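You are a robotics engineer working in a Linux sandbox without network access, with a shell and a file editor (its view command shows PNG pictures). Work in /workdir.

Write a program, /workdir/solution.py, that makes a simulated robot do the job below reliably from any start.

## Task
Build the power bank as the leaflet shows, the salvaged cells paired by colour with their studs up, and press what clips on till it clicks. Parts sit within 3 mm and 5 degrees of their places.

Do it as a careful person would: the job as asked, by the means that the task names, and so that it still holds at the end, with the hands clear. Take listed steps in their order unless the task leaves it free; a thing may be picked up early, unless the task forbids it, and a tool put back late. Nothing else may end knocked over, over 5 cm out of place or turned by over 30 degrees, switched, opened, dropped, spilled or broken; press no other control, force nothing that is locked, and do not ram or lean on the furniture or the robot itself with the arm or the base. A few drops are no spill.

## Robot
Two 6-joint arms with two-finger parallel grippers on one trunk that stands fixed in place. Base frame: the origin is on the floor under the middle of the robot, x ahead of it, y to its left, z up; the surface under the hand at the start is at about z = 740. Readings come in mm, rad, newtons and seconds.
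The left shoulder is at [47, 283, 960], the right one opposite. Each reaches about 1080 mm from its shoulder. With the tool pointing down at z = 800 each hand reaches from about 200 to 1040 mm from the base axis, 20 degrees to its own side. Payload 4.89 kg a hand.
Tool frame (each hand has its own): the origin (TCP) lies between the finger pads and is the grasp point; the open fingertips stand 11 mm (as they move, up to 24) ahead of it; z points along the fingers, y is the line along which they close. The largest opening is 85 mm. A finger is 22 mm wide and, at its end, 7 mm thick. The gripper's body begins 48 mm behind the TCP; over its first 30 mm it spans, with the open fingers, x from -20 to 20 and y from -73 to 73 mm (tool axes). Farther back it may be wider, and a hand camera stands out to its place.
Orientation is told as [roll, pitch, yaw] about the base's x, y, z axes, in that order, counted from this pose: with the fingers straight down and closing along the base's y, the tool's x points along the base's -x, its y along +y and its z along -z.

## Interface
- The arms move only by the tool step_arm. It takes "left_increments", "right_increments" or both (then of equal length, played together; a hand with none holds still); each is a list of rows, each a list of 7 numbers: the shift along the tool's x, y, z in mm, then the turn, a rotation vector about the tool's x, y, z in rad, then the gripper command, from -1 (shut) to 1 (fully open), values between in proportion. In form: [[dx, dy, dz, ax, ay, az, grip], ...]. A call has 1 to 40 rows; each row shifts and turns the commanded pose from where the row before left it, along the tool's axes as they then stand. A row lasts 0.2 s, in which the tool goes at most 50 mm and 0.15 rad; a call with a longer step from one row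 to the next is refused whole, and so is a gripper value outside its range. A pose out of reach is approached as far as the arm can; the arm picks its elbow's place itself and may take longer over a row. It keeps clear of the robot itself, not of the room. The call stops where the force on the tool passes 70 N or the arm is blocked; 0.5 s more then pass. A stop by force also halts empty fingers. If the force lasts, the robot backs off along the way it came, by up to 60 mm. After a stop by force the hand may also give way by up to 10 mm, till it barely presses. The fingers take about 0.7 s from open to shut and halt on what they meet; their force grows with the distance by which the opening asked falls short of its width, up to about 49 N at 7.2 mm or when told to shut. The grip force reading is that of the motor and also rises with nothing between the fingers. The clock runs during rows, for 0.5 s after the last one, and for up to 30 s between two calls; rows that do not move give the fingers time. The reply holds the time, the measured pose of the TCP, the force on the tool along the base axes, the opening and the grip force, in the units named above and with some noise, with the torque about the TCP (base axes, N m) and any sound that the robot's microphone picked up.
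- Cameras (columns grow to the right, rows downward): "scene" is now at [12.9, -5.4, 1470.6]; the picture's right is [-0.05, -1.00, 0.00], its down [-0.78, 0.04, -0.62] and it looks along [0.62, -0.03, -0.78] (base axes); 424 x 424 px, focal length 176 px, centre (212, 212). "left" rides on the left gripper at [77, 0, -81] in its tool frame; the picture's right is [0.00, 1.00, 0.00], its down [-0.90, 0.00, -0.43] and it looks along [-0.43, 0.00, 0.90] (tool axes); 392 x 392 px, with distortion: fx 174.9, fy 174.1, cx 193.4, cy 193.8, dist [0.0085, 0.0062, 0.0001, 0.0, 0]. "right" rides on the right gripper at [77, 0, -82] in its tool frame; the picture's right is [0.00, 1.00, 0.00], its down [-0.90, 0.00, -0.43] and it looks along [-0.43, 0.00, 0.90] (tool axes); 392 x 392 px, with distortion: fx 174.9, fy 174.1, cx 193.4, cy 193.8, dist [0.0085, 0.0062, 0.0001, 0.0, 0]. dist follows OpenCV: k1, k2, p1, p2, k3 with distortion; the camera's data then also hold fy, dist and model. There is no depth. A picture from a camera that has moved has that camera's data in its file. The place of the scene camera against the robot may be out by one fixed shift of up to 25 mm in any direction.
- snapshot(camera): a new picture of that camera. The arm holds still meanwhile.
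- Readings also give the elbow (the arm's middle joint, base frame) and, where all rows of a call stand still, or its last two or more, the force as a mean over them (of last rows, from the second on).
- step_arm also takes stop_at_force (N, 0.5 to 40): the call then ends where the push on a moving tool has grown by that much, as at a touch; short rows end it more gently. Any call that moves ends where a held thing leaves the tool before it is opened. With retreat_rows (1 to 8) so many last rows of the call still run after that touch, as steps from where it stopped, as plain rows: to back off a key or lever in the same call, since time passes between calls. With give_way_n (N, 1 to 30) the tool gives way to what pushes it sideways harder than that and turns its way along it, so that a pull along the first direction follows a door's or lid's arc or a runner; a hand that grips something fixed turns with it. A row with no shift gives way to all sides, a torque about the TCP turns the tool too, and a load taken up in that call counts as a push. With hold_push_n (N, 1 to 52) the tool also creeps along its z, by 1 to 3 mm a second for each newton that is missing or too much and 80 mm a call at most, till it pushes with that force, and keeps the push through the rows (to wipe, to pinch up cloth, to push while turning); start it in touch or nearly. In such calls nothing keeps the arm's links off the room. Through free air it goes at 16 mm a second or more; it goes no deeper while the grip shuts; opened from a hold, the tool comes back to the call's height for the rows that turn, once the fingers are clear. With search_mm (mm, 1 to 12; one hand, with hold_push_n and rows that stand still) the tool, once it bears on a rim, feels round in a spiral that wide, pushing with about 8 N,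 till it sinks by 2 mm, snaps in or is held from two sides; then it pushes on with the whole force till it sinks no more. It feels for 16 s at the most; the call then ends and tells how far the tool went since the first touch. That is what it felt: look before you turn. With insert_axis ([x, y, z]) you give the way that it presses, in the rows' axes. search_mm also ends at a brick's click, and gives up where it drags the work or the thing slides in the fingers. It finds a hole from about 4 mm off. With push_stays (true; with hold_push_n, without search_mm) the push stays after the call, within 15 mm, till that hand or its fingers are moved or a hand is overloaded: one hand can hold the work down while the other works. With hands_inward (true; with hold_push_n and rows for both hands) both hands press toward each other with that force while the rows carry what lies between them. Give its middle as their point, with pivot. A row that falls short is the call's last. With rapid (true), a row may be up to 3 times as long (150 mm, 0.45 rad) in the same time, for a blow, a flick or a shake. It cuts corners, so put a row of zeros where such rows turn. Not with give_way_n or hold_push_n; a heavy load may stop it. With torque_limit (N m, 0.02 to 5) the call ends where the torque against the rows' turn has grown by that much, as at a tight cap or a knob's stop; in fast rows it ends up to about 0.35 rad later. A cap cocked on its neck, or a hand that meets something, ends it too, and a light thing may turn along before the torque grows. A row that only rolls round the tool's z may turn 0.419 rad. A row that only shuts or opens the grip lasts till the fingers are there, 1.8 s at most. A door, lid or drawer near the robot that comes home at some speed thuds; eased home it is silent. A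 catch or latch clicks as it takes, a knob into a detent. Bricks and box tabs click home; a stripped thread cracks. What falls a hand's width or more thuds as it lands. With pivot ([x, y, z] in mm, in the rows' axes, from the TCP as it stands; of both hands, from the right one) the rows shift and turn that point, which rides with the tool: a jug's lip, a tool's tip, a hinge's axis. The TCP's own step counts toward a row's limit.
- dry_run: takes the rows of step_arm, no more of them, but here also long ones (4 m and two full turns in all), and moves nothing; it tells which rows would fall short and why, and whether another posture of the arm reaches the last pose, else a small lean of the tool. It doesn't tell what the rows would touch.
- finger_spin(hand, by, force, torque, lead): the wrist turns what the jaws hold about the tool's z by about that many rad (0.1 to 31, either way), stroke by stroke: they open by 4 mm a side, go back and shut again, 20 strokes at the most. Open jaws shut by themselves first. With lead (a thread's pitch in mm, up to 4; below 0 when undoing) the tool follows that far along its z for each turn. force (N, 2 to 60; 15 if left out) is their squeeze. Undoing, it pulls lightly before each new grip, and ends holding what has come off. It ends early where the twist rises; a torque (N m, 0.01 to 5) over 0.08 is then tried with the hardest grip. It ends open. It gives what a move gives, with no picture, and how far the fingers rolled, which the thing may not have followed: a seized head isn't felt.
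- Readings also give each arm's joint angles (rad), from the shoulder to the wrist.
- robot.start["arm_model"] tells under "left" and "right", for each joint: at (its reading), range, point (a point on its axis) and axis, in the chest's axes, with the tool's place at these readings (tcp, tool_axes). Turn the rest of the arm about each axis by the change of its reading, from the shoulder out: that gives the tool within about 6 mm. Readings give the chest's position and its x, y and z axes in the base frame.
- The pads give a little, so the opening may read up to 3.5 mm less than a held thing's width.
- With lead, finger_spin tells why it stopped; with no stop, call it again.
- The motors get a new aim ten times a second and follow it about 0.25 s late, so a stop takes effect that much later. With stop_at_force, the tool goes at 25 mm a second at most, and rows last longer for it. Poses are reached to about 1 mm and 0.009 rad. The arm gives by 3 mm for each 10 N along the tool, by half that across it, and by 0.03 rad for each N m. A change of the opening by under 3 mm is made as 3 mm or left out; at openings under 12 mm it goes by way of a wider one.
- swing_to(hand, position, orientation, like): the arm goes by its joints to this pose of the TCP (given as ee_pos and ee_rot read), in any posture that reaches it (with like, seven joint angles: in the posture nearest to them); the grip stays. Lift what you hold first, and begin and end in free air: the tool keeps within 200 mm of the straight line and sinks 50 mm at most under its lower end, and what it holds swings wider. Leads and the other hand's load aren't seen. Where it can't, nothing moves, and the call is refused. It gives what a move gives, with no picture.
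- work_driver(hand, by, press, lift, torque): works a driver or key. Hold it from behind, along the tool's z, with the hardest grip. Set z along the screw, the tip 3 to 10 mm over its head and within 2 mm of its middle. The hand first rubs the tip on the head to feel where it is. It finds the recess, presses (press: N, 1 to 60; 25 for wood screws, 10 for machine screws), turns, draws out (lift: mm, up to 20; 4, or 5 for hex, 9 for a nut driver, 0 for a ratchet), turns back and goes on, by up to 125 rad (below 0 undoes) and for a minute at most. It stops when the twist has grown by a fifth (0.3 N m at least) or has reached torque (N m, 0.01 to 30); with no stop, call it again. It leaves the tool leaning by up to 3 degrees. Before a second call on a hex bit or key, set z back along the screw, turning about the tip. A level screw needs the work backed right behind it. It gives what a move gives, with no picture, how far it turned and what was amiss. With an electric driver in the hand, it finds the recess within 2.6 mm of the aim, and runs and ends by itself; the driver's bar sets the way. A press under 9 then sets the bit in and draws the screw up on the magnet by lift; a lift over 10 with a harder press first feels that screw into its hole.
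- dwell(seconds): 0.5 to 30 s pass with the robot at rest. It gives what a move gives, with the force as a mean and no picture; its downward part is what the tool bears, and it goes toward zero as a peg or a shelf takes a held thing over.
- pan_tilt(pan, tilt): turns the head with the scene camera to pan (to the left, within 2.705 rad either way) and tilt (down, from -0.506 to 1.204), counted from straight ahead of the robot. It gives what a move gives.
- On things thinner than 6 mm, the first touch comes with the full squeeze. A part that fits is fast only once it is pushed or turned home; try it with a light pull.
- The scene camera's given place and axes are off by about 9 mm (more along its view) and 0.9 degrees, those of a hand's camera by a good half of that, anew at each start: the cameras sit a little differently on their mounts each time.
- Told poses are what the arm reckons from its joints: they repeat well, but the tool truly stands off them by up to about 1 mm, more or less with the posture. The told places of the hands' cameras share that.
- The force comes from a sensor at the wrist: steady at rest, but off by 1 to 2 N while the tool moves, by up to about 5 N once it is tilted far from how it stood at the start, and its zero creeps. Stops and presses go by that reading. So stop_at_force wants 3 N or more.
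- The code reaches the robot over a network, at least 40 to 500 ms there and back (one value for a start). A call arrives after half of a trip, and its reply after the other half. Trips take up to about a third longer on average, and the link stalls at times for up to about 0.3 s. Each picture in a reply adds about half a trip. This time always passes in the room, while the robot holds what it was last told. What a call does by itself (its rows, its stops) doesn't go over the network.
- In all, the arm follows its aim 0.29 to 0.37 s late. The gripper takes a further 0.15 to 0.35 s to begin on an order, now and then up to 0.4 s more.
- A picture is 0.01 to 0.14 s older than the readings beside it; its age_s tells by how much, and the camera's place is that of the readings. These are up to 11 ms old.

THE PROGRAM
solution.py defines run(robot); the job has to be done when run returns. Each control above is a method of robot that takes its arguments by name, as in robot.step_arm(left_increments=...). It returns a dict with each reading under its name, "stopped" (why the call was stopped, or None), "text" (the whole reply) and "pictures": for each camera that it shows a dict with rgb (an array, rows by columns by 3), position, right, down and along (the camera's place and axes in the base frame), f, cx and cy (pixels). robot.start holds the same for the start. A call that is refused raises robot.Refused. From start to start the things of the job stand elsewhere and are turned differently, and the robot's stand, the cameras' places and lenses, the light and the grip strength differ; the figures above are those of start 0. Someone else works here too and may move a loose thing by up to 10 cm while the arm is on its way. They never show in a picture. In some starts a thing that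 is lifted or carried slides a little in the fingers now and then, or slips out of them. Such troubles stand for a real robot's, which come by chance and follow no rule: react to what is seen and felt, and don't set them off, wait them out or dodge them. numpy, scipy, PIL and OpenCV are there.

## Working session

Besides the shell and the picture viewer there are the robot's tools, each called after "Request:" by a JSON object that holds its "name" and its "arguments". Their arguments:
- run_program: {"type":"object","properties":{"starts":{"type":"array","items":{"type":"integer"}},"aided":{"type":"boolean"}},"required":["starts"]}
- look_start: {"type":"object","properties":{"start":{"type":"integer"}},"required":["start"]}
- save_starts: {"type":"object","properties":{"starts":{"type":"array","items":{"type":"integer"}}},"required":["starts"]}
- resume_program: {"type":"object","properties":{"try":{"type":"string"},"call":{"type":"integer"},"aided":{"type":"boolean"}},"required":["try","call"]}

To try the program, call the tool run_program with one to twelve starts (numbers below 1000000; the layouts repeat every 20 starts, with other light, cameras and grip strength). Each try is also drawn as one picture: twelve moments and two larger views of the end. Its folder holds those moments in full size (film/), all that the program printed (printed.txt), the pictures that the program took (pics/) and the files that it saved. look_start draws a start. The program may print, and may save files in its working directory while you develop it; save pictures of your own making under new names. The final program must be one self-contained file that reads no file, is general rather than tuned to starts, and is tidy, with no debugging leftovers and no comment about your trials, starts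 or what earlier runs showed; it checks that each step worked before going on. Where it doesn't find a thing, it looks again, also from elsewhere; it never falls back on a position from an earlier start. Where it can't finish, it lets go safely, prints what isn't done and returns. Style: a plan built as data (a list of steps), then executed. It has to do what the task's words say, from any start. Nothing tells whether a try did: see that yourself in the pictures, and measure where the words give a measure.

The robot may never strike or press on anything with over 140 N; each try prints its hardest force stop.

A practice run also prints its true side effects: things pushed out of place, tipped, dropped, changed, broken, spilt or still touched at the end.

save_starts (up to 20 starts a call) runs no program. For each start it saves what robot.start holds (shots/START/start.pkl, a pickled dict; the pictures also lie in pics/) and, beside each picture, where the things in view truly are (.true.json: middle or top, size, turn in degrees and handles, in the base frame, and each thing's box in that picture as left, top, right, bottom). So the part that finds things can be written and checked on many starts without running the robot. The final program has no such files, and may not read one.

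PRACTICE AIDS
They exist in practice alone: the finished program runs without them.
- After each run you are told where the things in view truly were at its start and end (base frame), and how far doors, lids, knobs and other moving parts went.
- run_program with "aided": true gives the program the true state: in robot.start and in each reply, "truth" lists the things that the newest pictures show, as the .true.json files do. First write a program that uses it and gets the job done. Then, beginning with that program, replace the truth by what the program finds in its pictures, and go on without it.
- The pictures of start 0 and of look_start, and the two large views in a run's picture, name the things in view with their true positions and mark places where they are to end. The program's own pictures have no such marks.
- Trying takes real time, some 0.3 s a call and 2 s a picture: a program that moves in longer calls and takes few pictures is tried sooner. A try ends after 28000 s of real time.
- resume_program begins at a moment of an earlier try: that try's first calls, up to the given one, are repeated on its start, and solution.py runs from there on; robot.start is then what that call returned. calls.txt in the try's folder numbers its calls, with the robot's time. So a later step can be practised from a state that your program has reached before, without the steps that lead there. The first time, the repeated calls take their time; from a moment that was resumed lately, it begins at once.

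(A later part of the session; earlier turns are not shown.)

```bash
cd /workdir && cat src/4_*.py src/5_*.py
```

```text
# -------------------------------------------------------------------------------------------- arms

DOWN = turn(Y, 180)     # the tool's axes with the fingers straight down
WIDEST = 85.
SOUNDS = {'snap': 1, 'click': 1, 'pop': -1}     # a clip that takes, and one that comes off again
CAMERA = pose((77, 0, -81.5), np.array([[0, -.902, -.431], [1, 0, 0], [0, -.431, .902]]))


class Trouble(Exception):
    """A step did not go as it should."""


@lru_cache(None)
def gripper(width):
    """The hand with its camera, in the tool's axes."""
    h, t = width / 2, tip(width)
    links = [(11, [(h, t), (h + 7, t), (h + 8, t - 38), (h, t - 38)]),
             (11, [(h + 6, t - 8), (h + 12.5, t - 17), (h + 14, t - 40), (h + 6, t - 40)]),
             (14, [(h + 2, t - 36), (h + 14, t - 36), (h + 31, t - 46), (h + 31, t - 57), (h + 2, t - 48)]),
             (20, [(h + 1, t - 39), (h + 12, t - 39), (h + 13, t - 50), (19, -80), (7, -80), (7, -72)]),
             (10, [(h + 20, t - 50), (h + 31, t - 50), (70, -75), (66, -96), (30, -96)])]
    fingers = [Solid(np.array([(x, side * y, z) for x in (-half, half) for y, z in outline]), 'hand')
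               for half, outline in links for side in (1, -1)]
    palm = Solid(np.r_[lathe((43, -200), (43, -95)), box((-28, 28), (-30, 30), (-64,))], 'hand')
    return Model(*fingers, palm, Solid(box((40, 105), (-24, 24), (-122, -84)), 'hand'), spacing=4)


def tool(position, yaw=0., pitch=0.):
    return pose(position) @ turn(Z, yaw) @ turn(Y, pitch) @ DOWN


def aim(target, distance, yaw, pitch, right=0., down=0.):
    """The tool's pose at which its camera has the target so many degrees off the picture's middle."""
    point = apply(CAMERA, distance * unit([np.tan(right * DEG), np.tan(down * DEG), 1]))
    return tool(target, yaw, pitch) @ pose(-point)


def raised(T, height):
    return shift(z=max(0., height - T[2, 3])) @ T


class Hand:
    """An arm with its gripper and camera."""

    def __init__(self, robot, side):
        self.robot, self.side, self.sign = robot, side, 1 if side == 'left' else -1
        self.mount, self.white, self.tint = np.eye(4), np.ones(3), np.zeros(3)
        self.opening, self.held, self.clicks = WIDEST, None, 0
        self.read(robot.start)
        arm = robot.start['arm_model'][side]
        points, across = np.array(arm['point']), np.array(arm['axis'][1])
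        self.shoulder = points[0] + robot.start['chest position']
        self.offset = (points[6] - points[0]) @ across
        reach, along = arm['tcp'] - points[5], np.array(arm['axis'][6])
        self.wrist = np.linalg.norm(np.cross(reach, along)), abs(reach @ along)
        self.length = sum(np.linalg.norm(np.cross(points[b] - points[a], across)) for a, b in ((1, 3), (3, 4)))

    def read(self, reply):
        rotation = Rotation.from_euler('xyz', reply[self.side + '_ee_rot']).as_matrix()
        self.pose = pose(reply[self.side + '_ee_pos'], rotation) @ DOWN
        self.width = reply[self.side + '_gripper_width']

    @property
    def holds(self):
        return self.held is not None and self.width > max(self.opening + 1.2, self.held.grasp.width - 5)

    def bodies(self, T=None, opening=None):
        """The hand and what it holds, as they are or as they would be."""
        T = self.pose if T is None else T
        width = self.width if opening is None or self.held else opening
        return [Body(gripper(round(width)), T)] + ([self.held.body.moved(T)] if self.held else [])

    def posture(self, T):
        """The arm's heading, the roll of its wrist (degrees), and whether it gets there with ease."""
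        wrist = T[:3, 3] - self.wrist[1] * T[:3, 2] - self.shoulder
        heading = np.arctan2(wrist[1], wrist[0]) - np.arcsin(self.offset / max(np.hypot(*wrist[:2]), 200))
        across = np.array([-np.sin(heading), np.cos(heading), 0])
        link = unit(np.cross(T[:3, 2], across))
        span = np.linalg.norm(np.cross(wrist - self.wrist[0] * link, across)) / self.length
        roll = np.arctan2(-link @ T[:3, 1], -link @ T[:3, 0]) / DEG
        clear = (self.shoulder + wrist - self.wrist[0] * link)[2] > MAT_Z + 120
        return heading / DEG, roll, clear and .3 < span < .975 and abs(T[:3, 2] @ across) < .92 and abs(roll) < 165

    def reaches(self, *poses):
        return all(self.posture(T)[2] for T in poses)

    def way(self, start, end, step):
        """Poses along the straight line, no more than `step` mm apart. The wrist never winds past its stop."""
        def parts(T):
            swing = unit(np.cross(-Z, T[:3, 2])) * angle(-Z, T[:3, 2]) * DEG
            flat, heading = rot(-swing) @ (T @ DOWN)[:3, :3], self.posture(T)[0] * DEG
            twist = (np.arctan2(flat[1, 0], flat[0, 0]) - heading + np.pi) % (2 * np.pi) + heading - np.pi
            return np.r_[T[:3, 3], swing[:2], twist]

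        a, b = parts(start), parts(end)
        count = int(max(np.linalg.norm((b - a)[:3]), 340 * np.linalg.norm((b - a)[3:])) / step) + 1
        return [pose(c[:3], rot([*c[3:5], 0]) @ rot(c[5] * Z)) @ DOWN for c in np.linspace(a, b, count + 1)[1:]]

    def play(self, poses, **options):
        """Runs through the poses and gives the last reply."""
        steps = [inv(a) @ b for a, b in zip([self.pose] + poses, poses)]
        rows = [[*map(float, D[:3, 3]), *map(float, rotvec(D)), 2 * self.opening / WIDEST - 1] for D in steps]
        for first in range(0, len(rows), 40):
            reply = self.robot.step_arm(**{self.side + '_increments': rows[first:first + 40]}, **options)
            self.read(reply)
            self.clicks += sum(SOUNDS.get(word, 0) for word in re.findall(r'\w+', reply['text']))
            if self.held and not self.holds:
                raise Trouble(f'the {self.held.kind.name} slipped out of the fingers')
            if reply['stopped']:
                break
        return reply

    def move(self, *stops, step=45):
        """Goes through free air."""
        poses = [T for a, b in zip((self.pose, *stops), stops) for T in self.way(a, b, step)]
        reply = self.play(poses + poses[-1:])
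        if reply['stopped'] or np.linalg.norm((self.pose - stops[-1])[:3, 3]) > 30:
            raise Trouble(f'the {self.side} arm was held up: {reply["stopped"]}')

    def settle(self, T):
        """Goes to the pose as exactly as the arm can."""
        for _ in range(4):
            error = inv(self.pose) @ T
            if np.linalg.norm(error[:3, 3]) < .6 and np.linalg.norm(rotvec(error)) < .6 * DEG:
                return
            self.move(T, step=25)

    def feel(self, T, force, step=4.):
        """Goes toward the pose till the push has grown by that force. Tells whether it did."""
        return bool(self.play(self.way(self.pose, T, step), stop_at_force=force)['stopped'])

    def grip(self, opening):
        self.opening = opening
        self.play([self.pose] * 3)


# ------------------------------------------------------------------------------------------- bench

SURVEYS = [[((760, 230, 1000), 0), ((530, 230, 1000), 0)],
           [((700, 380, 990), 35), ((500, 380, 990), 35), ((680, 60, 990), -35), ((480, 60, 990), -35)]]
BASE_AREA = np.array([(450, 850), (-300, 300)])
PARTS_AREAS = np.array([[(-260, 190), (-370, 440)], [(-340, 280), (-450, 520)]])    # about the base
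CORE = Model(Solid(slab(8, 8, (-4, 4))))    # what no two things can share
PARK = (430, 480, 1020)
CALIBRATION = [(190, -85, 0, 0, 5), (230, -40, 0, -28, -10), (240, 0, 10, 0, -32), (230, 40, 0, 28, -10),
               (190, 85, 0, 0, 5), (220, 0, -25, 0, 0)]


@dataclass(eq=False)
class Part:
    """A loose part. While it is held, its body is given in the tool's axes."""
    kind: Kind
    body: Body
    grasp: Grasp = None
    quality: float = 1.     # of the match by which it was found; 1 once it has been seen from close by
    doubt: float = 12.      # how far off it may lie
    missed: bool = False    # whether the fingers have once come back from it empty


@lru_cache(None)
def assembly(steps):
    """The base with the parts of these steps on it, leaving out what the cover hides."""
    names = [step.name for step in steps]
    shown = steps[names.index('cover'):] if 'cover' in names else steps
    return Model(*BASE.solids, *[Solid(s.corners + step.home, s.paint, s.mark)
                                 for step in shown for s in step.kind.model.solids], spacing=2)


class Bench:
    """Where everything is, and the ways to look at it and to get past it."""

    def __init__(self, robot):
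        self.hands = [Hand(robot, side) for side in ('left', 'right')]
        self.robot, self.ground, self.fixed = robot, Ground(), []
        self.base, self.seen_by = None, None
        self.loose, self.done, self.false_leads = [], [], []

    def other(self, hand):
        return self.hands[hand is self.hands[0]]

    def nearest(self, point):
        """Both hands, the one on whose side the point lies first."""
        return self.hands if point[1] >= 0 else self.hands[::-1]

    @property
    def work(self):
        return Body(assembly(tuple(self.done)), self.base)

    def things(self, *but):
        """All that stands on the ground."""
        work = [] if self.base is None or 'work' in but else [self.work]
        return self.fixed + work + [part.body for part in self.loose if part not in but]

    def floor(self):
        return [Body(TABLE, np.eye(4))] + ([Body(MAT, pose(self.ground.origin))] if self.fixed else [])

    def room(self, bodies, obstacles, within):
        return min((body.gap(other, within) for body in bodies for other in obstacles), default=within)

    def is_free(self, hand, T, margin):
        obstacles = self.things() + self.floor() + self.other(hand).bodies()
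        return hand.reaches(T) and self.room(hand.bodies(T, WIDEST), obstacles, margin) >= margin

    def travel(self, hand, goal, opening=WIDEST):
        """Takes the hand to the pose: straight where the way is clear, else over the top."""
        obstacles = self.things() + self.floor() + self.other(hand).bodies()
        start, widest = hand.pose, max(opening, hand.width)

        def is_clear(stops, most):
            for T in (T for a, b in zip([start] + stops, stops) for T in hand.way(a, b, 14)):
                margin = min(most, *(.2 * np.linalg.norm((T - end)[:3, 3]) - 1 for end in (start, goal)))
                if margin > 0 and (not hand.reaches(T) or self.room(hand.bodies(T, widest), obstacles, margin) < margin):
                    return False
            return True

        ways = [[goal]] + [[raised(start, height), raised(goal, height), goal] for height in (890, 940, 990)]
        ways += [[raised(start, 960), tool((480, hand.sign * 150, 990)), raised(goal, 960), goal]]
        choices = [(way, 15) for way in ways] + [(way, most) for most in (6, 1.5) for way in ways[2:]]
        stops = next((way for way, most in choices if is_clear(way, most)), None)
        if not stops:
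            raise Trouble(f'the {hand.side} hand finds no clear way')
        if not hand.held:
            hand.opening = opening
        hand.move(*stops)

    def park(self, hand):
        spot = np.array(PARK) * (1, hand.sign, 1)
        if np.linalg.norm(hand.pose[:3, 3] - spot) > 30:
            self.travel(hand, tool(spot))

    def snapshot(self, hand):
        view = View(self.robot.snapshot(camera=hand.side)['pictures'][hand.side], hand)
        view.hands = [h.bodies()[0] for h in self.hands]
        return view

    def look(self, hand, T):
        self.travel(hand, T)
        return self.snapshot(hand)

    def viewpoints(self, hand, target, things, used=(), distance=185):
        """Two poses, far apart and unlike those used, from which the hand's camera sees the target."""
        found = {}
        for yaw in (-60, 60, -30, 30, -95, 95, 0, -130, 130, -15, 15):
            if len(found) == 2 or any(abs(yaw - y) < 70 for y in found) or any(abs(yaw - y) < 30 for y in used):
                continue
            for more, pitch in product((0, 30, 60), (-12, 5)):
                T = aim(target, distance + more, yaw, pitch, 0, -4)
                eye = (T @ CAMERA)[:3, 3]
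                in_view = all(body.cast(eye, unit([target - eye]))[0] > distance + more for body in things)
                if in_view and self.is_free(hand, T, 12):
                    found[yaw] = T
                    break
        return found

    def views_of(self, hand, target, things, used=(), distance=185):
        """Pictures of the target from two sides, by their yaw."""
        self.park(self.other(hand))
        poses = self.viewpoints(hand, target, things, used, distance)
        order = sorted(poses, key=lambda yaw: -poses[yaw][:3, 0] @ hand.pose[:3, 0])
        return {yaw: self.look(hand, poses[yaw]) for yaw in order}

    def overview(self, round_):
        """Pictures of the whole bench from above; from other places in each round."""
        views = []
        for hand in self.hands:
            self.park(self.other(hand))
            views += [self.look(hand, tool(np.array(spot) * (1, hand.sign, 1), yaw * hand.sign))
                      for spot, yaw in SURVEYS[round_ % len(SURVEYS)]]
        return views

    def balance(self, views):
        """Takes the work board, the yellowest of the wide surfaces, as each camera's white."""
        points = grid(*[np.arange(low, high, 8) for low, high in ((450, 800), (-400, 400))], [MAT_Z])
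        for hand in self.hands:
            colours = np.vstack([view.colours(points, self.things()) for view in views if view.camera is hand])
            rank = np.argsort(colours[:, 2] / (colours[:, 1] + 1))
            hand.white = np.median(colours[rank[len(rank) // 10:len(rank) // 2]], axis=0)

    def measure_tint(self, views):
        """Measures how the table's hue differs from its paint in each camera; that holds for the other paints too."""
        strip = grid(np.arange(-65, -15, 8), np.arange(0, 340, 8), [0]) + MAT.low + self.ground.origin
        for hand in self.hands:
            colours = np.vstack([view.colours(strip, []) for view in views if view.camera is hand])
            if len(colours):
                hue = np.median(tones_of(colours, hand.white), axis=0) - np.mean(PAINTS['table'], axis=1)
                hand.tint = np.clip(hue, -.08, .08) * (0, 1, 1)

    def candidates(self, kind, views, area):
        """Rough matches of a kind of part within the area, the best first."""
        others, found = self.things(), []
        for spot in likely_spots(kind, views, area, self.ground, others):
            near = [v for v in views if len(v.colours(spot[None], self.fixed[len(NESTS):]))]
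            near = sorted(near, key=lambda v: np.linalg.norm(v.eye - spot) + 5 * abs(angle(v.eye - spot, Z) - 30))[:3]
            for guess in guesses(kind, near, spot, 5 + .7 * kind.model.radius, self.ground, others)[:1] if near else []:
                if guess.merit > -.1 * kind.model.radius ** 2:
                    body = fit_edges(guess.body, near, others, (5, 5, 3, 3, 3, 8), reaches=(3, 2, 1.5))
                    found.append(rate(body, near, self.ground, others))
        return sorted(found, key=lambda match: -match.quality)

    def find_base(self):
        """Finds the base and, with it as a gauge, how each camera sits on its hand. Gives the first pictures."""
        views = []
        for round_ in range(len(SURVEYS)):
            views += self.overview(round_)
            self.balance(views)
            for match in self.candidates(BASE_KIND, views, BASE_AREA)[:2]:
                if match.share > .3 and self.calibrate(upright(match.body)):
                    self.measure_tint(views)
                    return views
        raise Trouble('the base is not to be found')

    def calibrate(self, rough):
        for hand in self.hands[::-1]:
            self.park(self.other(hand))
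            stances = [[aim(rough.centre, distance, yaw - hand.sign * more, *rest) for more in range(0, 91, 15)]
                       for distance, yaw, *rest in CALIBRATION]
            views = [self.look(hand, T) for ways in stances for T in [T for T in ways if hand.reaches(T)][:1]]
            outline = fit_edges(Body(BASE.bare, rough.pose), views, [], (20, 20, .4, .01, .01, 10),
                                reaches=(14, 12, 10, 8, 6, 4, 3, 2), camera=hand)
            ways = [Body(BASE, outline.pose @ turn(Z, yaw)) for yaw in (0, 180)]
            match = max((rate(body, views, self.ground, []) for body in ways), key=lambda m: m.merit)
            if not match.sure:
                hand.mount = np.eye(4)
                return False
            rough = upright(fit_edges(upright(match.body), views, [], (20, 20, .02, .01, .01, 10), camera=hand))
            around = apply(rough.pose, grid(np.arange(-200, 200, 10), np.arange(-130, 130, 10), [0]))
            hand.white = np.median(np.vstack([view.colours(around, [rough]) for view in views]), axis=0)
        self.base, self.seen_by = rough.pose, hand
        self.ground = Ground(np.r_[rough.pose[:2, 3], MAT_Z])
        self.fixed = [Body(model, pose(self.ground.origin)) for model in (*NESTS, LEAFLET, OTHER_WORK)]
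        return True

    def missing(self, kind):
        """How many parts of this kind are neither fitted nor known to lie about."""
        return sum(step.kind is kind for step in PLAN[len(self.done):]) - sum(p.kind is kind for p in self.loose)

    def take_stock(self, views, round_):
        """Finds, roughly, the parts that are missing: the plain cases first."""
        area = PARTS_AREAS[min(round_, 1)] + self.ground.origin[:2, None]
        self.loose = [part for part in self.loose if part.quality > .5]
        for least, kind in product((.38, .3), KINDS.values()):
            for match in self.candidates(kind, views, area) if self.missing(kind) else []:
                taken = self.room([Body(CORE, pose(match.body.centre))], self.things()[len(NESTS):], 3) <= 0
                tried = any(lead.kind is kind and apart(kind, lead.body, match.body)[0] < 8 for lead in self.false_leads)
                if self.missing(kind) and match.quality > least and match.share > .1 and not taken and not tried:
                    self.loose.append(Part(kind, match.body, quality=match.quality))

    def ground_of(self, body):
        """What the body lies on."""
        over_work = (np.abs(apply(inv(self.base), body.centre)) < BASE.high + 5)[:2].all()
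        return Shelf(self.ground.origin, body.bottom) if over_work else self.ground

    def examine(self, part):
        """Looks at a part and its neighbours from close by. Gives the pictures, or none if it is not there."""
        spot, others, ground = part.body.centre, self.things(part), self.ground_of(part.body)
        hand = max(self.nearest(spot), key=lambda h: len(self.viewpoints(h, spot, others)))
        views, best = {}, Match(part.body, 0)
        for _ in range(2):
            views |= self.views_of(hand, spot, others, views)
            if views:
                best, *rest = recognise(part.kind, list(views.values()), spot, ground, others, part.doubt)
                rivals = [m.merit for m in rest if apart(part.kind, m.body, best.body)[1] > 135]
                if len(views) > 1 and best.sure and (part.kind.bias or max(rivals, default=0) < .96 * best.merit):
                    break
        if not best.sure:
            self.loose.remove(part)
            self.false_leads.append(part)
            return []
        part.body, part.quality, part.doubt, views = best.body, 1., 12., list(views.values())
        for neighbour in self.loose:
            if neighbour is not part and part.body.gap(neighbour.body, 50) < 50:
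                match = recognise(neighbour.kind, views, neighbour.body.centre, self.ground, self.things(neighbour))[0]
                if match.sure:
                    neighbour.body = match.body
        return views

    def survey(self, views=(), first_round=0):
        """Looks over the bench, from more places as long as parts are missing. Doubtful finds are examined."""
        views = list(views)
        for round_ in range(first_round, first_round + len(SURVEYS)):
            if round_ > first_round or not views:
                views += self.overview(round_)
            self.take_stock(views, round_)
            for part in [part for part in self.loose if part.quality <= .5]:
                self.examine(part)
            if not any(self.missing(kind) for kind in KINDS.values()):
                break

    def find(self, kind):
        """A loose part of this kind, with close pictures of it."""
        for round_ in range(4):
            if self.missing(kind):
                self.survey([], round_)
            parts = [part for part in self.loose if part.kind is kind]
            for part in sorted(parts, key=lambda p: np.linalg.norm(p.body.centre - self.work.centre))[:1]:
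                views = self.examine(part)
                if views:
                    return part, views
            if round_ == 1:
                self.loose, self.false_leads = [], []
        raise Trouble(f'the {kind.name} is not to be found')

    def locate_work(self, hand):
        """Measures the base's pose with this hand, looking farther afield if it has moved. Gives the pictures."""
        kind = Kind('base', self.work.model, [Z], 1, [])
        for round_ in range(len(SURVEYS) + 1):
            others = self.things('work')
            views = list(self.views_of(hand, self.work.centre, others, distance=200).values())
            others += [body for h in self.hands for body in h.bodies()[1:]]
            if views:
                work = fit_edges(self.work, views, others, (5, 5, .4, .02, .02, 3), reaches=(5, 4, 3, 2, 1.5, 1.5))
                match = rate(work, views, self.ground, others)
                if match.outline < .7:
                    match = max(match, recognise(kind, views, work.centre, self.ground, others, 25)[0],
                                key=lambda m: m.quality)
                if match.sure and match.body.pose[2, 2] > .99:
                    self.base, self.seen_by = upright(match.body).pose, hand
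                    return views
            last, self.base = self.base, None
            try:
                found = self.candidates(kind, self.overview(round_), PARTS_AREAS[0] + last[:2, 3:])
            finally:
                self.base = last
            if found:
                self.base = upright(found[0].body).pose
        raise Trouble('the base is not to be found')
```

```bash
cd /workdir && cat src/6_*.py; cat dev/shim.py
```

```text
# ------------------------------------------------------------------------------------------ skills

MEETING = np.array([550., 0, 905])      # where the hands pass a part
SQUEEZE = 3.                            # how far under a part's width the fingers are set to carry it
HOVER = 12.                             # how far over the work a part is held to line it up
ROLL = (65, 45)                         # the hand's lean in taking a part that is to be turned over, and in leaving it
ASIDE = [[(0, 0, 0), (0, 1.2, 0), (0, -1.2, 0), (1.2, 0, 0), (-1.2, 0, 0)],     # tries at entering: x, y and degrees
         [(0, 0, .8), (0, 0, -.8), (1.2, 1.2, 0), (-1.2, -1.2, 0), (1.2, -1.2, 0), (-1.2, 1.2, 0), (2.4, 0, 0),
          (-2.4, 0, 0)]]
ATTEMPTS = 7                            # at each step
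PRESSES = ((12, 1.5), (24, 1.5), (34, 1.5), (40, 3.))   # force (N) and row length (mm) of ever firmer presses


def between_pads(part, T):
    """The part in the tool's axes, once the pads of the tool at T have centred and squared it."""
    pads = shift(z=tip(part.grasp.width) - 5)
    off = inv(T @ pads) @ part.body.pose @ part.grasp.pose @ pads
    kept = pose(off[:3, 3] * (1, 0, 1), rot(rotvec(off) * Y))
    return Body(part.kind.model, pads @ kept @ inv(pads) @ inv(part.grasp.pose))


def uppermost(body):
    """The axis of the body that points most nearly up, in its own axes."""
    k = np.abs(body.pose[2, :3]).argmax()
    return np.eye(3)[k] * np.sign(body.pose[2, k])


def levelled(body):
    """The orientation in which the body lies flat on the side that is lowest now."""
    up = body.pose[:3, :3] @ uppermost(body)
    return turn(unit(np.cross(up, Z)), angle(up, Z)) @ pose(rotation=body.pose[:3, :3])


def improvised(part, pitches):
    """Holds on a part as it lies, by any two sides that are square to the pads, with the hand leaning so much."""
    model, up, found = part.kind.model, uppermost(part.body), []
    for yaw, pitch in product(range(0, 360, 30 if part.kind.spins == ROUND and up[2] else 90), pitches):
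        frame = pose(model.centre) @ inv(standing_on(up)) @ turn(Z, yaw)
        length, _, height = np.abs(apply(inv(frame), model.corners)).max(0)
        deepest = max(height - 14, 1.3 - height + 11 * abs(np.sin(pitch * DEG)))
        places = [length - min(length + 7, 16)] if pitch > 45 else [0, .5 * length, -.5 * length, length, -length]
        for along, lift in product(places, (0, 1.5, 3)):
            tips = frame @ tool((along, 0, deepest + lift), 0, pitch)
            x, y, z = apply(inv(tips), model.skin).T
            inner, outer = y[(abs(x) < 8) & (z < -2.5)], y[(abs(x) < 13) & (z < 2)]
            if len(inner) and np.ptp(outer) < min(np.ptp(inner) + .6, WIDEST - 6):
                middle, width = (inner.min() + inner.max()) / 2, np.ptp(inner)
                cost = lift + abs(pitch) / 10 + abs(along) / 5 + width / 20
                found.append(Grasp(tips @ shift(y=middle, z=-tip(width)), width, cost))
    return found


class Builder(Bench):
    """Picks, passes, fits and checks parts."""

    pushed = None       # the last step whose part was pressed with the fingertips

    # ---- planning

    def clearance(self, hand, T, opening, obstacles, back=(0, 8, 16, 30, 45)):
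        """The room that the open hand has on its way in to T."""
        if not hand.reaches(T, T @ shift(z=-60)):
            return -9
        return self.room([Body(gripper(round(opening)), T @ shift(z=-b)) for b in back], obstacles, 8)

    def picks(self, part, grasps_, steepest=8, others=None):
        """The ways to take the part as it lies: (hand, grasp, opening), the best first."""
        found, others = [], self.things(part) if others is None else others
        for grasp, hand in product(grasps_, self.hands):
            T = part.body.pose @ grasp.pose
            if angle(T[:3, 2], -Z) > steepest or self.clearance(hand, T, grasp.width, self.floor(), [0]) < .7:
                continue
            for spare in (14, 8):
                opening = min(WIDEST, grasp.width + spare)
                room = min(self.clearance(hand, T, opening, others), self.clearance(hand, T, grasp.width, others, [0]))
                if room > 1.2:
                    far_side = max(0., -hand.sign * T[1, 3])
                    cost = abs(hand.posture(T)[1]) / 30 + far_side / 20 + (8 - room) + (14 - spare) / 2 + grasp.cost
                    found.append((cost, hand, grasp, opening))
                    break
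        return [pick[1:] for pick in sorted(found, key=lambda pick: pick[0])]

    def placings(self, step, hand, held, width):
        """The tool's poses that put the held part home, the easiest first."""
        found, obstacles = [], self.things(*[p for p in self.loose if p.kind is step.kind])
        for k in range(step.kind.spins):
            T = self.base @ pose(step.home) @ turn(Z, 360 * k / step.kind.spins) @ inv(held)
            room = self.clearance(hand, shift(z=step.slides) @ T, width + 6, obstacles, [0, 20])
            if room > -1 and hand.reaches(shift(z=step.entry + 30) @ T):
                found.append((abs(hand.posture(T)[1]) / 30 - min(room, 3), T))
        return [T for _, T in sorted(found, key=lambda f: f[0])]

    def passes(self, step, giver, held, width):
        """The ways to pass the held part to the other hand for fitting: (the giver's pose, the taker's grasp)."""
        def frame(a, b):
            return np.c_[unit(a + b), unit(a - b), unit(np.cross(a, b))]

        taker, found = self.other(giver), []
        for grasp in step.kind.grasps:
            toward = (held @ grasp.pose)[:3, 2]
            if not grasp.from_above or abs(toward[2]) > .4:
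                continue
            rotation = frame(unit((0, -giver.sign, -1)), unit((0, giver.sign, -1))) @ frame(Z, toward).T
            T = pose(MEETING, rotation) @ pose(-apply(held, step.kind.model.centre))
            taking = T @ held @ grasp.pose
            room = self.clearance(taker, taking, grasp.width + 14, [Body(gripper(round(width) + 8), T)])
            if room > 2 and giver.reaches(T, T @ shift(z=-60)) \
                    and self.placings(step, taker, inv(grasp.pose), grasp.width):
                found.append((abs(taker.posture(taking)[1]) + abs(giver.posture(T)[1]) - 20 * room, T, grasp))
        return [way[1:] for way in sorted(found, key=lambda way: way[0])]

    def leads_home(self, step, hand, grasp):
        """Whether the part, held like this, can be fitted at once or after passing it on."""
        if grasp.from_above:
            return bool(self.placings(step, hand, inv(grasp.pose), grasp.width))
        return bool(self.passes(step, hand, inv(grasp.pose), grasp.width))

    def free_spots(self, near, radius, but=None):
        """Points on the work board with room around them, the roomiest and nearest first."""
        spots = grid(np.arange(-130, 160, 20), np.arange(-320, 321, 20), [0]) + self.ground.origin
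        spots = spots[self.ground.beyond(spots) < -radius - 5]
        room = np.min([np.linalg.norm((spots - spots.clip(*body.bounds))[:, :2], axis=1) - radius
                       + 40 * (body.top < MAT_Z + 15) for body in self.things(but)], axis=0)
        return spots[np.argsort(np.linalg.norm((spots - near)[:, :2], axis=1) / 10 - np.minimum(room, 70))[:40]]

    def layings(self, hand, held, width, near, rotation, but=None):
        """The tool's poses that leave the held body on a free spot in this orientation, at any heading."""
        obstacles = self.things(but)
        for spot, yaw in product(self.free_spots(near, held.model.radius, but), (0, 45, -45, 90, -90, 135, -135, 180)):
            lying = self.ground.lay(held.model, turn(Z, yaw) @ rotation, spot)
            T = lying.pose @ inv(held.pose)
            T = shift(z=max(0., MAT_Z + .7 - Body(gripper(round(width)), T).bottom)) @ T
            if self.clearance(hand, T, width + 10, obstacles) > 5 and self.room([lying], obstacles, 9) > 8:
                yield T

    # ---- handling

    def close_on(self, hand, part, grasp):
        """Shuts the fingers on the part and checks its width."""
        part.grasp = grasp
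        held = between_pads(part, hand.pose)
        hand.grip(grasp.width - SQUEEZE)
        width = hand.width
        if not hand.opening + 1.4 < width < grasp.width + 2.5:
            hand.grip(min(WIDEST, max(width, grasp.width) + 10))
            hand.move(hand.pose @ shift(z=-50), step=15)
            raise Trouble(f'the fingers did not close on the {part.kind.name}')
        hand.held = Part(part.kind, held, grasp)

    def let_go(self, hand, spare, back):
        """Opens the fingers and draws them straight back."""
        hand.held = None
        hand.grip(min(WIDEST, hand.width + spare))
        hand.move(hand.pose @ shift(z=-back), step=15)

    def pick(self, part, views, hand, grasp, opening):
        self.park(self.other(hand))
        T, ground = part.body.pose @ grasp.pose, self.ground_of(part.body)
        above = T @ shift(z=-max(30, tip(opening) + 15 - apply(inv(grasp.pose), part.kind.model.corners)[:, 2].min()))
        self.travel(hand, above, opening)
        hand.settle(above)
        struck = hand.feel(T, 6)
        view, others = self.snapshot(hand), self.things(part)
        seen = rate(fit_edges(part.body, [view], others, (3, 3, .3, .02, .02, 3)), [view], ground, others)
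        gone = seen.absent or apart(part.kind, seen.body, part.body)[0] > 3
        if struck or gone and not part.missed:
            part.missed = True
            hand.move(above, step=15)
            raise Trouble(f'the {part.kind.name} is not between the fingers')
        if not gone:
            part.body = fit_edges(part.body, views + [view], others, ground.freedom(part.body))
        self.close_on(hand, part, grasp)
        self.loose.remove(part)
        hand.move(shift(z=30) @ hand.pose, step=8)

    def set_down(self, hand, rotation):
        """Leaves the held part on a free spot in this orientation, at any heading."""
        part = hand.held
        T = next(self.layings(hand, part.body, part.grasp.width, hand.pose[:3, 3], rotation), None)
        if T is None:
            raise Trouble(f'there is no room to lay the {part.kind.name} down')
        self.travel(hand, shift(z=30) @ T)
        hand.feel(shift(z=-1) @ T, 4, step=3)
        left, radius = part.body.moved(T), part.kind.model.radius
        self.loose.append(Part(part.kind, self.ground.lay(left.model, levelled(left), left.centre),
                               doubt=12 + radius * (lean(left) > 5)))
        self.let_go(hand, 10, radius + 30)

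    def shift_aside(self, part, views, may_clear=True):
        """Moves a part that leans or is hemmed in to a free spot; or else a neighbour that is in the way."""
        holds = improvised(part, (0, 15, -15, 30, -30))
        for pick in self.picks(part, holds, 45)[:1]:
            rotation = levelled(part.body)
            self.pick(part, views, *pick)
            return self.set_down(pick[0], rotation)
        for other in sorted(self.loose, key=lambda p: p.body.gap(part.body, 99))[:4] if may_clear else []:
            if other is not part and self.picks(part, holds, 45, self.things(part, other)):
                views = self.examine(other)
                return self.shift_aside(other, views, False) if views else None
        raise Trouble(f'the fingers cannot get at the {part.kind.name}')

    def turn_over(self, part, views):
        """Rolls a part toward standing upright: takes it with the hand leaning one way, leaves it leaning the other."""
        def rolled(grasp):
            across = (part.body.pose @ grasp.pose)[:3, 1]
            ways = [turn(across, degrees) @ pose(rotation=part.body.pose[:3, :3]) for degrees in (90, sum(ROLL))]
            return max(ways, key=lambda rotation: rotation[2, 2])

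        holds = [grasp for grasp in improvised(part, ROLL[:1]) if rolled(grasp)[2, 2] > part.body.pose[2, 2] + .9]
        for hand, grasp, opening in self.picks(part, holds, 70):
            held, rotation = Body(part.kind.model, inv(grasp.pose)), rolled(grasp)
            if next(self.layings(hand, held, grasp.width, part.body.centre, rotation, part), None) is not None:
                self.pick(part, views, hand, grasp, opening)
                return self.set_down(hand, rotation)
        self.shift_aside(part, views)

    def pass_on(self, step, giver):
        """Passes the held part to the other hand, which takes it from above. Gives that hand."""
        taker, held = self.other(giver), giver.held
        ways = self.passes(step, giver, held.body.pose, held.grasp.width)
        if not ways:
            raise Trouble(f'the {step.name} cannot be passed on as it is held')
        T, grasp = ways[0]
        self.travel(giver, T)
        part = Part(held.kind, held.body.moved(giver.pose))
        stances = [part.body.pose @ grasp.pose @ shift(z=-75) @ turn(Z, roll) for roll in (-70, -40, 0, 40, 70)]
        stances = [stance for stance in stances if self.is_free(taker, stance, 10)]
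        views = [self.look(taker, stance) for stance in stances[:1] + stances[-1:]]
        axes = giver.pose[:3, :3]
        fits = [fit_edges(part.body, views, [], (4, 3, 4, 1.5, 6, 1.5), axes, (6, 4, 3, 2, 1.5, 1.5))]
        fits += [fit_edges(part.body.moved(pose(slide * axes[:, 2])), views, [], (4, 3, 4, 3, 6, 3), axes,
                           (10, 8, 6, 5, 4, 3, 2, 1.5, 1.5)) for slide in (5, 10)]
        match = max((rate(body, views, self.ground, []) for body in fits),
                    key=lambda m: m.quality + .12 * (m.body is fits[0]))
        part.body = match.body
        if not match.sure or any(rate(body, views, self.ground, []).merit > 1.03 * match.merit
                                 for body in flips(part.kind, part.body)):
            raise Trouble(f'the {step.name} is not held as it should be')
        taking = part.body.pose @ grasp.pose
        self.travel(taker, taking @ shift(z=-50), min(WIDEST, grasp.width + 14))
        taker.settle(taking @ shift(z=-50))
        if taker.feel(taking, 6):
            taker.move(taking @ shift(z=-60), step=15)
            raise Trouble(f'the fingers struck the {step.name}')
        self.close_on(taker, part, grasp)
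        self.let_go(giver, 12, 60)
        self.park(giver)
        return taker

    def fetch(self, step):
        """Gets the part into a hand, held from above, unless it has come to lie in its place. Gives the hand."""
        for _ in range(6):
            part, views = self.find(step.kind)
            seat = self.seat_of(step)
            if np.linalg.norm((part.body.centre - seat.centre) / (1.5, 1.5, 4)) < 1 \
                    and apart(step.kind, part.body, seat)[1] < 4 and not (step.clicks and step is self.pushed):
                self.loose.remove(part)
                return self.nearest(seat.centre)[0]
            within_reach = [g for g in part.kind.grasps if angle((part.body.pose @ g.pose)[:3, 2], -Z) < 50]
            picks = self.picks(part, [g for g in within_reach if lean(part.body) < 3 or not g.from_above], 16)
            pick = next((pick for pick in picks if self.leads_home(step, *pick[:2])), None)
            if pick:
                hand, grasp, opening = pick
                fitter = hand if grasp.from_above else self.other(hand)
                if self.seen_by is not fitter:
                    self.locate_work(fitter)
                self.pick(part, views, hand, grasp, opening)
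                return hand if grasp.from_above else self.pass_on(step, hand)
            if within_reach or lean(part.body) > 3:
                self.shift_aside(part, views)
            else:
                self.turn_over(part, views)
        raise Trouble(f'the {step.name} does not lie so that it can be taken')

    # ---- fitting

    def seat_of(self, step):
        return Body(step.kind.model, self.base @ pose(step.home))

    def press(self, hand, presses=PRESSES):
        """Presses ever more firmly till it clicks."""
        T, clicks = hand.pose, hand.clicks
        for force, row in presses:
            if hand.clicks == clicks:
                hand.feel(shift(z=-32) @ T, force, row)
        if hand.clicks == clicks:
            hand.play([hand.pose] * 3)

    def line_up(self, step, hand, located=False):
        """Brings the held part over its place and measures both in one picture. Gives the tool's pose at home."""
        held = hand.held
        goals = self.placings(step, hand, held.body.pose, held.grasp.width)
        if not goals:
            raise Trouble(f'the {step.name} cannot be fitted as it is held')
        seat = inv(self.base) @ goals[0] @ held.body.pose
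        self.travel(hand, shift(z=step.entry + HOVER) @ goals[0])
        views, body, axes = [self.snapshot(hand)], hand.bodies()[1], hand.pose[:3, :3]
        firm = fit_edges(body, views, [], (.3, .7, .7, 1, .4, .5), axes)
        slid = fit_edges(body, views, [], (.3, .7, 5, 1, .4, .5), axes, (8, 6, 4, 3, 2, 1.5))
        held.body = (slid if firm.centre[2] - slid.centre[2] > 2 else firm).moved(inv(hand.pose))
        others = self.things('work') + hand.bodies()[1:]
        work = fit_edges(self.work, views, others, (.7, .7, .1, .02, .02, .4))
        if not located and rate(work, views, self.ground, others).absent:
            self.locate_work(hand)
            return self.line_up(step, hand, True)
        self.base = upright(work).pose
        return self.base @ seat @ inv(held.body.pose)

    def lower(self, step, hand, T):
        """Feels the way down to T, more firmly the farther the part has entered. Tells whether it got there."""
        def height():
            return hand.pose[2, 3] - T[2, 3]

        hand.settle(shift(z=step.entry + 3) @ T)
        hand.feel(shift(z=step.slides or -4) @ T, 5, step=3 if step.entry > 20 else 2)
        for force, entered in ((12, step.entry - 2), (24, min(8, step.entry - 4))):
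            if step.slides + 3 < height() < entered:
                hand.feel(shift(z=step.slides or -4 - force / 3) @ T, force, step=2)
        return height() < step.slides + 3.5

    def insert(self, step, hand):
        """Puts the held part into its place, trying a little to each side if need be, presses it and lets go."""
        held, clicks, presses = hand.held, hand.clicks, 0
        for tries in ASIDE:
            T = self.line_up(step, hand)
            for x, y, degrees in tries:
                entered = self.lower(step, hand, T @ shift(x, y) @ turn(Z, degrees))
                if entered and not step.slides and hand.clicks == clicks:
                    hand.grip(0)
                    self.press(hand, PRESSES if step.clicks else PRESSES[:2])
                    presses += 1
                down = hand.pose[2, 3] - T[2, 3] < step.slides + 3.5
                if hand.clicks > clicks or down and (not step.clicks or presses > 3):
                    above = -apply(held.body.pose, held.kind.model.corners)[:, 2].min()
                    return self.let_go(hand, 6, max(30, above + tip(held.grasp.width) + 18))
                hand.move(raised(hand.pose, T[2, 3] + step.entry + 4), step=10)
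        raise Trouble(f'the {step.name} does not go in')

    def push_home(self, step, hand):
        """Presses on the part's top with the shut fingers till it is down."""
        top, clicks = apply(self.base, step.home) + step.kind.model.high[2] * Z, hand.clicks
        T = tool(top, np.arctan2(hand.pose[1, 1], hand.pose[0, 1]) / DEG - 90) @ shift(z=-tip(0))
        self.pushed = step
        self.park(self.other(hand))
        self.travel(hand, shift(z=step.slides + 8) @ T, 0)
        hand.feel(shift(z=-6) @ T, 8, step=3)
        if hand.clicks == clicks if step.clicks else hand.pose[2, 3] - T[2, 3] > 2.2:
            self.press(hand)
        down = -2.5 < hand.pose[2, 3] - T[2, 3] < 3
        hand.move(shift(z=30) @ T, step=15)
        if not down:
            raise Trouble(f'the {step.name} does not go down')

    def sits(self, step, hand):
        """Looks whether the part is in its place."""
        self.done.append(step)
        try:
            views = self.locate_work(hand)
        finally:
            self.done.pop()
        due, others = self.seat_of(step), self.things()
        seen = fit_edges(due, views, others, (3, 3, 3, 4, 4, 4), reaches=(4, 3, 2, 1.5))
        off, turned = apart(step.kind, seen, due)
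        match = rate(seen, views, self.ground, others)
        reversed_ = any(rate(body, views, self.ground, others).merit > 1.15 * match.merit
                        for body in flips(step.kind, seen))
        return off < 2.9 and turned < 5 and match.quality > .45 and not reversed_

    def fit(self, step):
        hand = self.fetch(step)
        clicks, inserted = hand.clicks, bool(hand.held)
        if inserted:
            self.insert(step, hand)
        try:
            if step.slides or not inserted or step.clicks and hand.clicks == clicks:
                self.push_home(step, hand)
            if not self.sits(step, hand) and hand.clicks == clicks:
                raise Trouble(f'the {step.name} does not sit in its place')
            if step.clicks and hand.clicks == clicks:
                raise Trouble(f'the {step.name} did not click')
        except Trouble:
            self.loose.append(Part(step.kind, self.seat_of(step), doubt=20))
            raise
        self.done.append(step)

    # ---- the whole job

    def free_hands(self):
        """Draws the hands up and lays down what they still hold."""
        for hand in self.hands:
            if hand.held and not hand.holds:
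                fallen, seat = hand.bodies()[1], self.seat_of(PLAN[len(self.done)])
                lying = self.ground.lay(fallen.model, levelled(fallen), fallen.centre)
                if fallen.model is seat.model and np.linalg.norm((fallen.centre - seat.centre)[:2]) < 40:
                    lying = seat
                self.loose.append(Part(hand.held.kind, lying, doubt=30))
                hand.held = None
            if hand.pose[2, 3] < 900:
                hand.move(shift(z=50) @ hand.pose, step=15)
        for hand in self.hands:
            if hand.held:
                self.park(self.other(hand))
                self.set_down(hand, levelled(hand.held.body.moved(DOWN)))

    def build(self):
        self.survey(self.find_base())
        for step in PLAN:
            for attempt in range(ATTEMPTS):
                try:
                    if attempt:
                        self.seen_by = None
                        self.free_hands()
                    self.fit(step)
                    break
                except Trouble as trouble:
                    print(f'{step.name}: {trouble}')
            else:
                return


def run(robot):
    builder = Builder(robot)
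    for stage in (builder.build, builder.free_hands, *[partial(builder.park, hand) for hand in builder.hands]):
        try:
            stage()
        except (Trouble, robot.Refused) as trouble:
            print(trouble)
    left = [step.name for step in PLAN if step not in builder.done]
    print('Not done: ' + ', '.join(left) if left else 'The power bank is built.')


# ======== dev shim
import pickle, time as _time, traceback, functools
np.set_printoptions(suppress=True, precision=1, linewidth=200)
_LOG = open('log.txt', 'w'); _T = [0.]; _SH = []; _N = [0]; _TRUTH = {}; _B = [None]
def log(*a): print('%4.0f #%d' % (_T[0], _N[0]), *[np.round(x, 2) if isinstance(x, (float, np.floating)) else x for x in a], file=_LOG, flush=True)
def _e(T): return Rotation.from_matrix(T[:3, :3]).as_euler('xyz', True)
def _p(T): return '%s%s' % (T[:3, 3], _e(T))
class _Robot:
    def __init__(s, r): s.r = r; s.start = r.start; s.Refused = r.Refused
    def step_arm(s, **k):
        _N[0] += 1; r = s.r.step_arm(**k); _T[0] = r['time']; side = 'left' if 'left_increments' in k else 'right'
        extra = ' | '.join(l for l in r['text'].split('\n') if not l.startswith(('left', 'right', 'chest', 'head', 'time')))
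        extra = extra.replace("the force on the tool changed by as much as was asked; the commanded pose now lies on the row's line, as far along as the tool got", 'force')
        o = {a: b for a, b in k.items() if 'incre' not in a}
        if extra.strip() or o: log('   arm', side[0], list(o.values()), r[side + '_ee_pos'], 'F', r[side + '_force'], 'w', r[side + '_gripper_width'], extra)
        return r
    def snapshot(s, **k):
        _N[0] += 1; r = s.r.snapshot(**k); s.truth = r.get('truth') or []; s.pic = r['pictures'][k['camera']]
        return r
def _wrap(cls, name, before=None, after=None):
    f = getattr(cls, name)
    def g(self, *a, **k):
        if before: before(self, *a, **k)
        try: r = f(self, *a, **k)
        except Trouble as t:
            if not hasattr(t, 'told'): t.told = 1; log('!! TROUBLE in', name, t)
            raise
        if after: after(self, r, *a, **k)
        return r
    setattr(cls, name, g)
def _truth(name):
    key = {'board': 'power board', 'fuse': 'fuse', 'base': 'bank base'}.get(name, name.replace(' cell', ' round cell'))
    return [(t['centre'], t['yaw'], t['tilt']) for t in getattr(_B[0].robot, 'truth', []) if key in t['name']]
def _snap(self, v, hand):
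    _SH.append(dict(n=_N[0], side=hand.side, pic=self.robot.pic, truth=self.robot.truth, mount=hand.mount, white=hand.white, tint=hand.tint, hands=[(h.pose, h.width) for h in self.hands],
                    held=hand.held and (hand.held.kind.name, hand.held.body.pose), base=self.base, origin=self.ground.origin, done=len(self.done), loose=[(p.kind.name, p.body.pose) for p in self.loose]))
    for h in self.hands:
        if h.held:
            b = h.bodies()[1]; t = [x for x in _truth(h.held.kind.name) if np.linalg.norm(x[0] - b.centre) < 25]
            if t: log('   held', h.held.kind.name, 'truth-exp in tool', (t[0][0] - b.centre) @ h.pose[:3, :3], 'tilt', t[0][2], 'yaw', t[0][1], _e(b.pose))
_wrap(Bench, 'snapshot', after=_snap)
_wrap(Bench, 'travel'); _wrap(Hand, 'move'); _wrap(Hand, 'play')
_wrap(Bench, 'calibrate', after=lambda s, r, b: log('calibrate', r, r and _p(s.base), _truth('base'), [_p(h.mount) for h in s.hands]))
_wrap(Bench, 'take_stock', after=lambda s, r, *a: log('stock', len(s.loose), ' '.join('%s(%d,%d|%d)' % (p.kind.name[:3], *p.body.centre[:2], 100 * p.quality) for p in s.loose)))
_wrap(Bench, 'examine', after=lambda s, r, p: log('examine', p.kind.name, len(r), p.body.centre, _e(p.body.pose), _truth(p.kind.name)))
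_wrap(Bench, 'locate_work', after=lambda s, r, h, *a: log('work', h.side[0], _p(s.base), _truth('base')))
_wrap(Builder, 'fit', before=lambda s, st: log('==== STEP', st.name, len(s.done)))
_wrap(Builder, 'pick', before=lambda s, p, v, h, g, o: log('pick', h.side[0], _p(p.body.pose @ g.pose @ DOWN), o))
_wrap(Builder, 'close_on', after=lambda s, r, h, p, g: log('grip', h.side[0], h.width, 'off', _p(h.held.body.pose @ g.pose)) or s.snapshot(h))
_wrap(Builder, 'insert', before=lambda s, st, h: log('insert', h.side[0]), after=lambda s, r, st, h: log('clicks', h.clicks))
_wrap(Builder, 'lower', after=lambda s, r, st, h, T: log('lower', r, h.pose[:3, 3] - T[:3, 3]))
for _n in ('pass_on', 'set_down', 'shift_aside', 'push_home', 'sits', 'turn_over', 'fetch', 'free_hands', 'line_up', 'survey', 'find'):
    if hasattr(Builder, _n): _wrap(Builder, _n, before=None if _n in ('fetch', 'find') else functools.partial(lambda n, *a, **k: log(n), _n))
_rate, _fit, _rec = rate, fit_edges, recognise
_depth = [0]
def _caller(): return traceback.extract_stack(limit=3)[0].name
_QUIET = ('fit', 'recognise', 'candidates', 'calibrate', '<genexpr>')
def rate(body, *a):
    m = _rate(body, *a); c = _caller()
    if c not in _QUIET: log('   rate', c, 'merit %.0f share %.2f outline %.2f view %.2f' % (m.merit, m.share, m.outline, m.in_view))
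    return m
def fit_edges(body, views, *a, **k):
    b = _fit(body, views, *a, **k); c = _caller()
    if c not in _QUIET: log('   fit', c, len(views), 'moved', b.centre - body.centre, rotvec(b.pose @ inv(body.pose)) / DEG)
    return b
def recognise(kind, *a, **k):
    M = _rec(kind, *a, **k); log('   rec', kind.name, '%.2f/%.2f' % (M[0].share, M[0].outline), [(round(m.merit), round(apart(kind, m.body, M[0].body)[1])) for m in M[:3]])
    return M
_init = Builder.__init__
def _new(s, r): _init(s, r); _B[0] = s
Builder.__init__ = _new
_run = run
def run(robot):
    try: _run(_Robot(robot))
    except Exception: log(traceback.format_exc()); print(traceback.format_exc()[-600:])
    finally: pickle.dump(_SH, open('shots.pkl', 'wb'))
```

```bash
cd /workdir && ls runs | tr '\n' ' '; echo; grep -n "pop" runs/*/log.txt | cut -c1-220; cat dev/x2.py; cat dev/ed.py
```

```text
002_start0 003_start0 004_start0 005_start0 006_start0 007_start0 008_start0 009_start0 010_start0 011_start0 012_start0 013_start0 014_start21 014_start30 015_start22 015_start23 015_start27 015_start33 015_start36 015_start38 016_start0 017_start0 017_start1 017_start2 017_start3 017_start4 017_start5 018_start0 018_start1 018_start10 018_start2 018_start3 018_start4 018_start5 018_start8 019_start1 020_start1 021_start11 021_start12 021_start13 021_start14 021_start15 021_start16 021_start17 021_start18 021_start19 021_start6 021_start7 021_start9 022_start4 
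runs/018_start4/log.txt:380: 917 #421    arm l [] [639.1, 46.1, 858.8] F [-0.2, 0.4, 0.4] w 19.2 heard: pop
runs/021_start6/log.txt:397: 774 #410    arm r [] [637.8, 10.8, 866.2] F [0.0, 1.2, -0.4] w 19.9 heard: pop

def run(robot):
    S=pickle.load(open('/workdir/shots/4/start.pkl','rb')); st=dict(S); st.update(robot.start); st['arm_model']=S['arm_model']
    R=_Robot(robot); R.start=st
    h=Hand(R,'left'); h.opening=20; h.move(shift(z=40)@h.pose); h.grip(0)
    base=shift(652.2,52.1,746)@turn(Z,-91.4)
    for name,top in (('button',10),('display',9)):
        T=tool(apply(base,(*SOCKETS[name],COVER_TOP+top)))@shift(z=-tip(0)); log(name,T[:3,3])
        h.move(shift(z=20)@T); h.settle(shift(z=8)@T); h.feel(shift(z=-6)@T,8,3); c=h.clicks
        for f,row in PRESSES:
            if h.clicks==c: h.feel(shift(z=-32)@T,f,row)
        h.move(shift(z=30)@T)
def sub(path, old, new, count=1):
    path='/workdir/'+path; s = open(path).read()
    assert s.count(old) >= 1, (path, old)
    open(path, 'w').write(s.replace(old, new, count))
def between(path, a, b, new):
    path='/workdir/'+path; s = open(path).read(); i = s.index(a); j = s.index(b, i) if b else len(s)
    open(path, 'w').write(s[:i] + new + s[j:])
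G,P,V,A,B,U=['src/'+f for f in ('1_geometry.py','2_parts.py','3_vision.py','4_arm.py','5_bench.py','6_build.py')]
```

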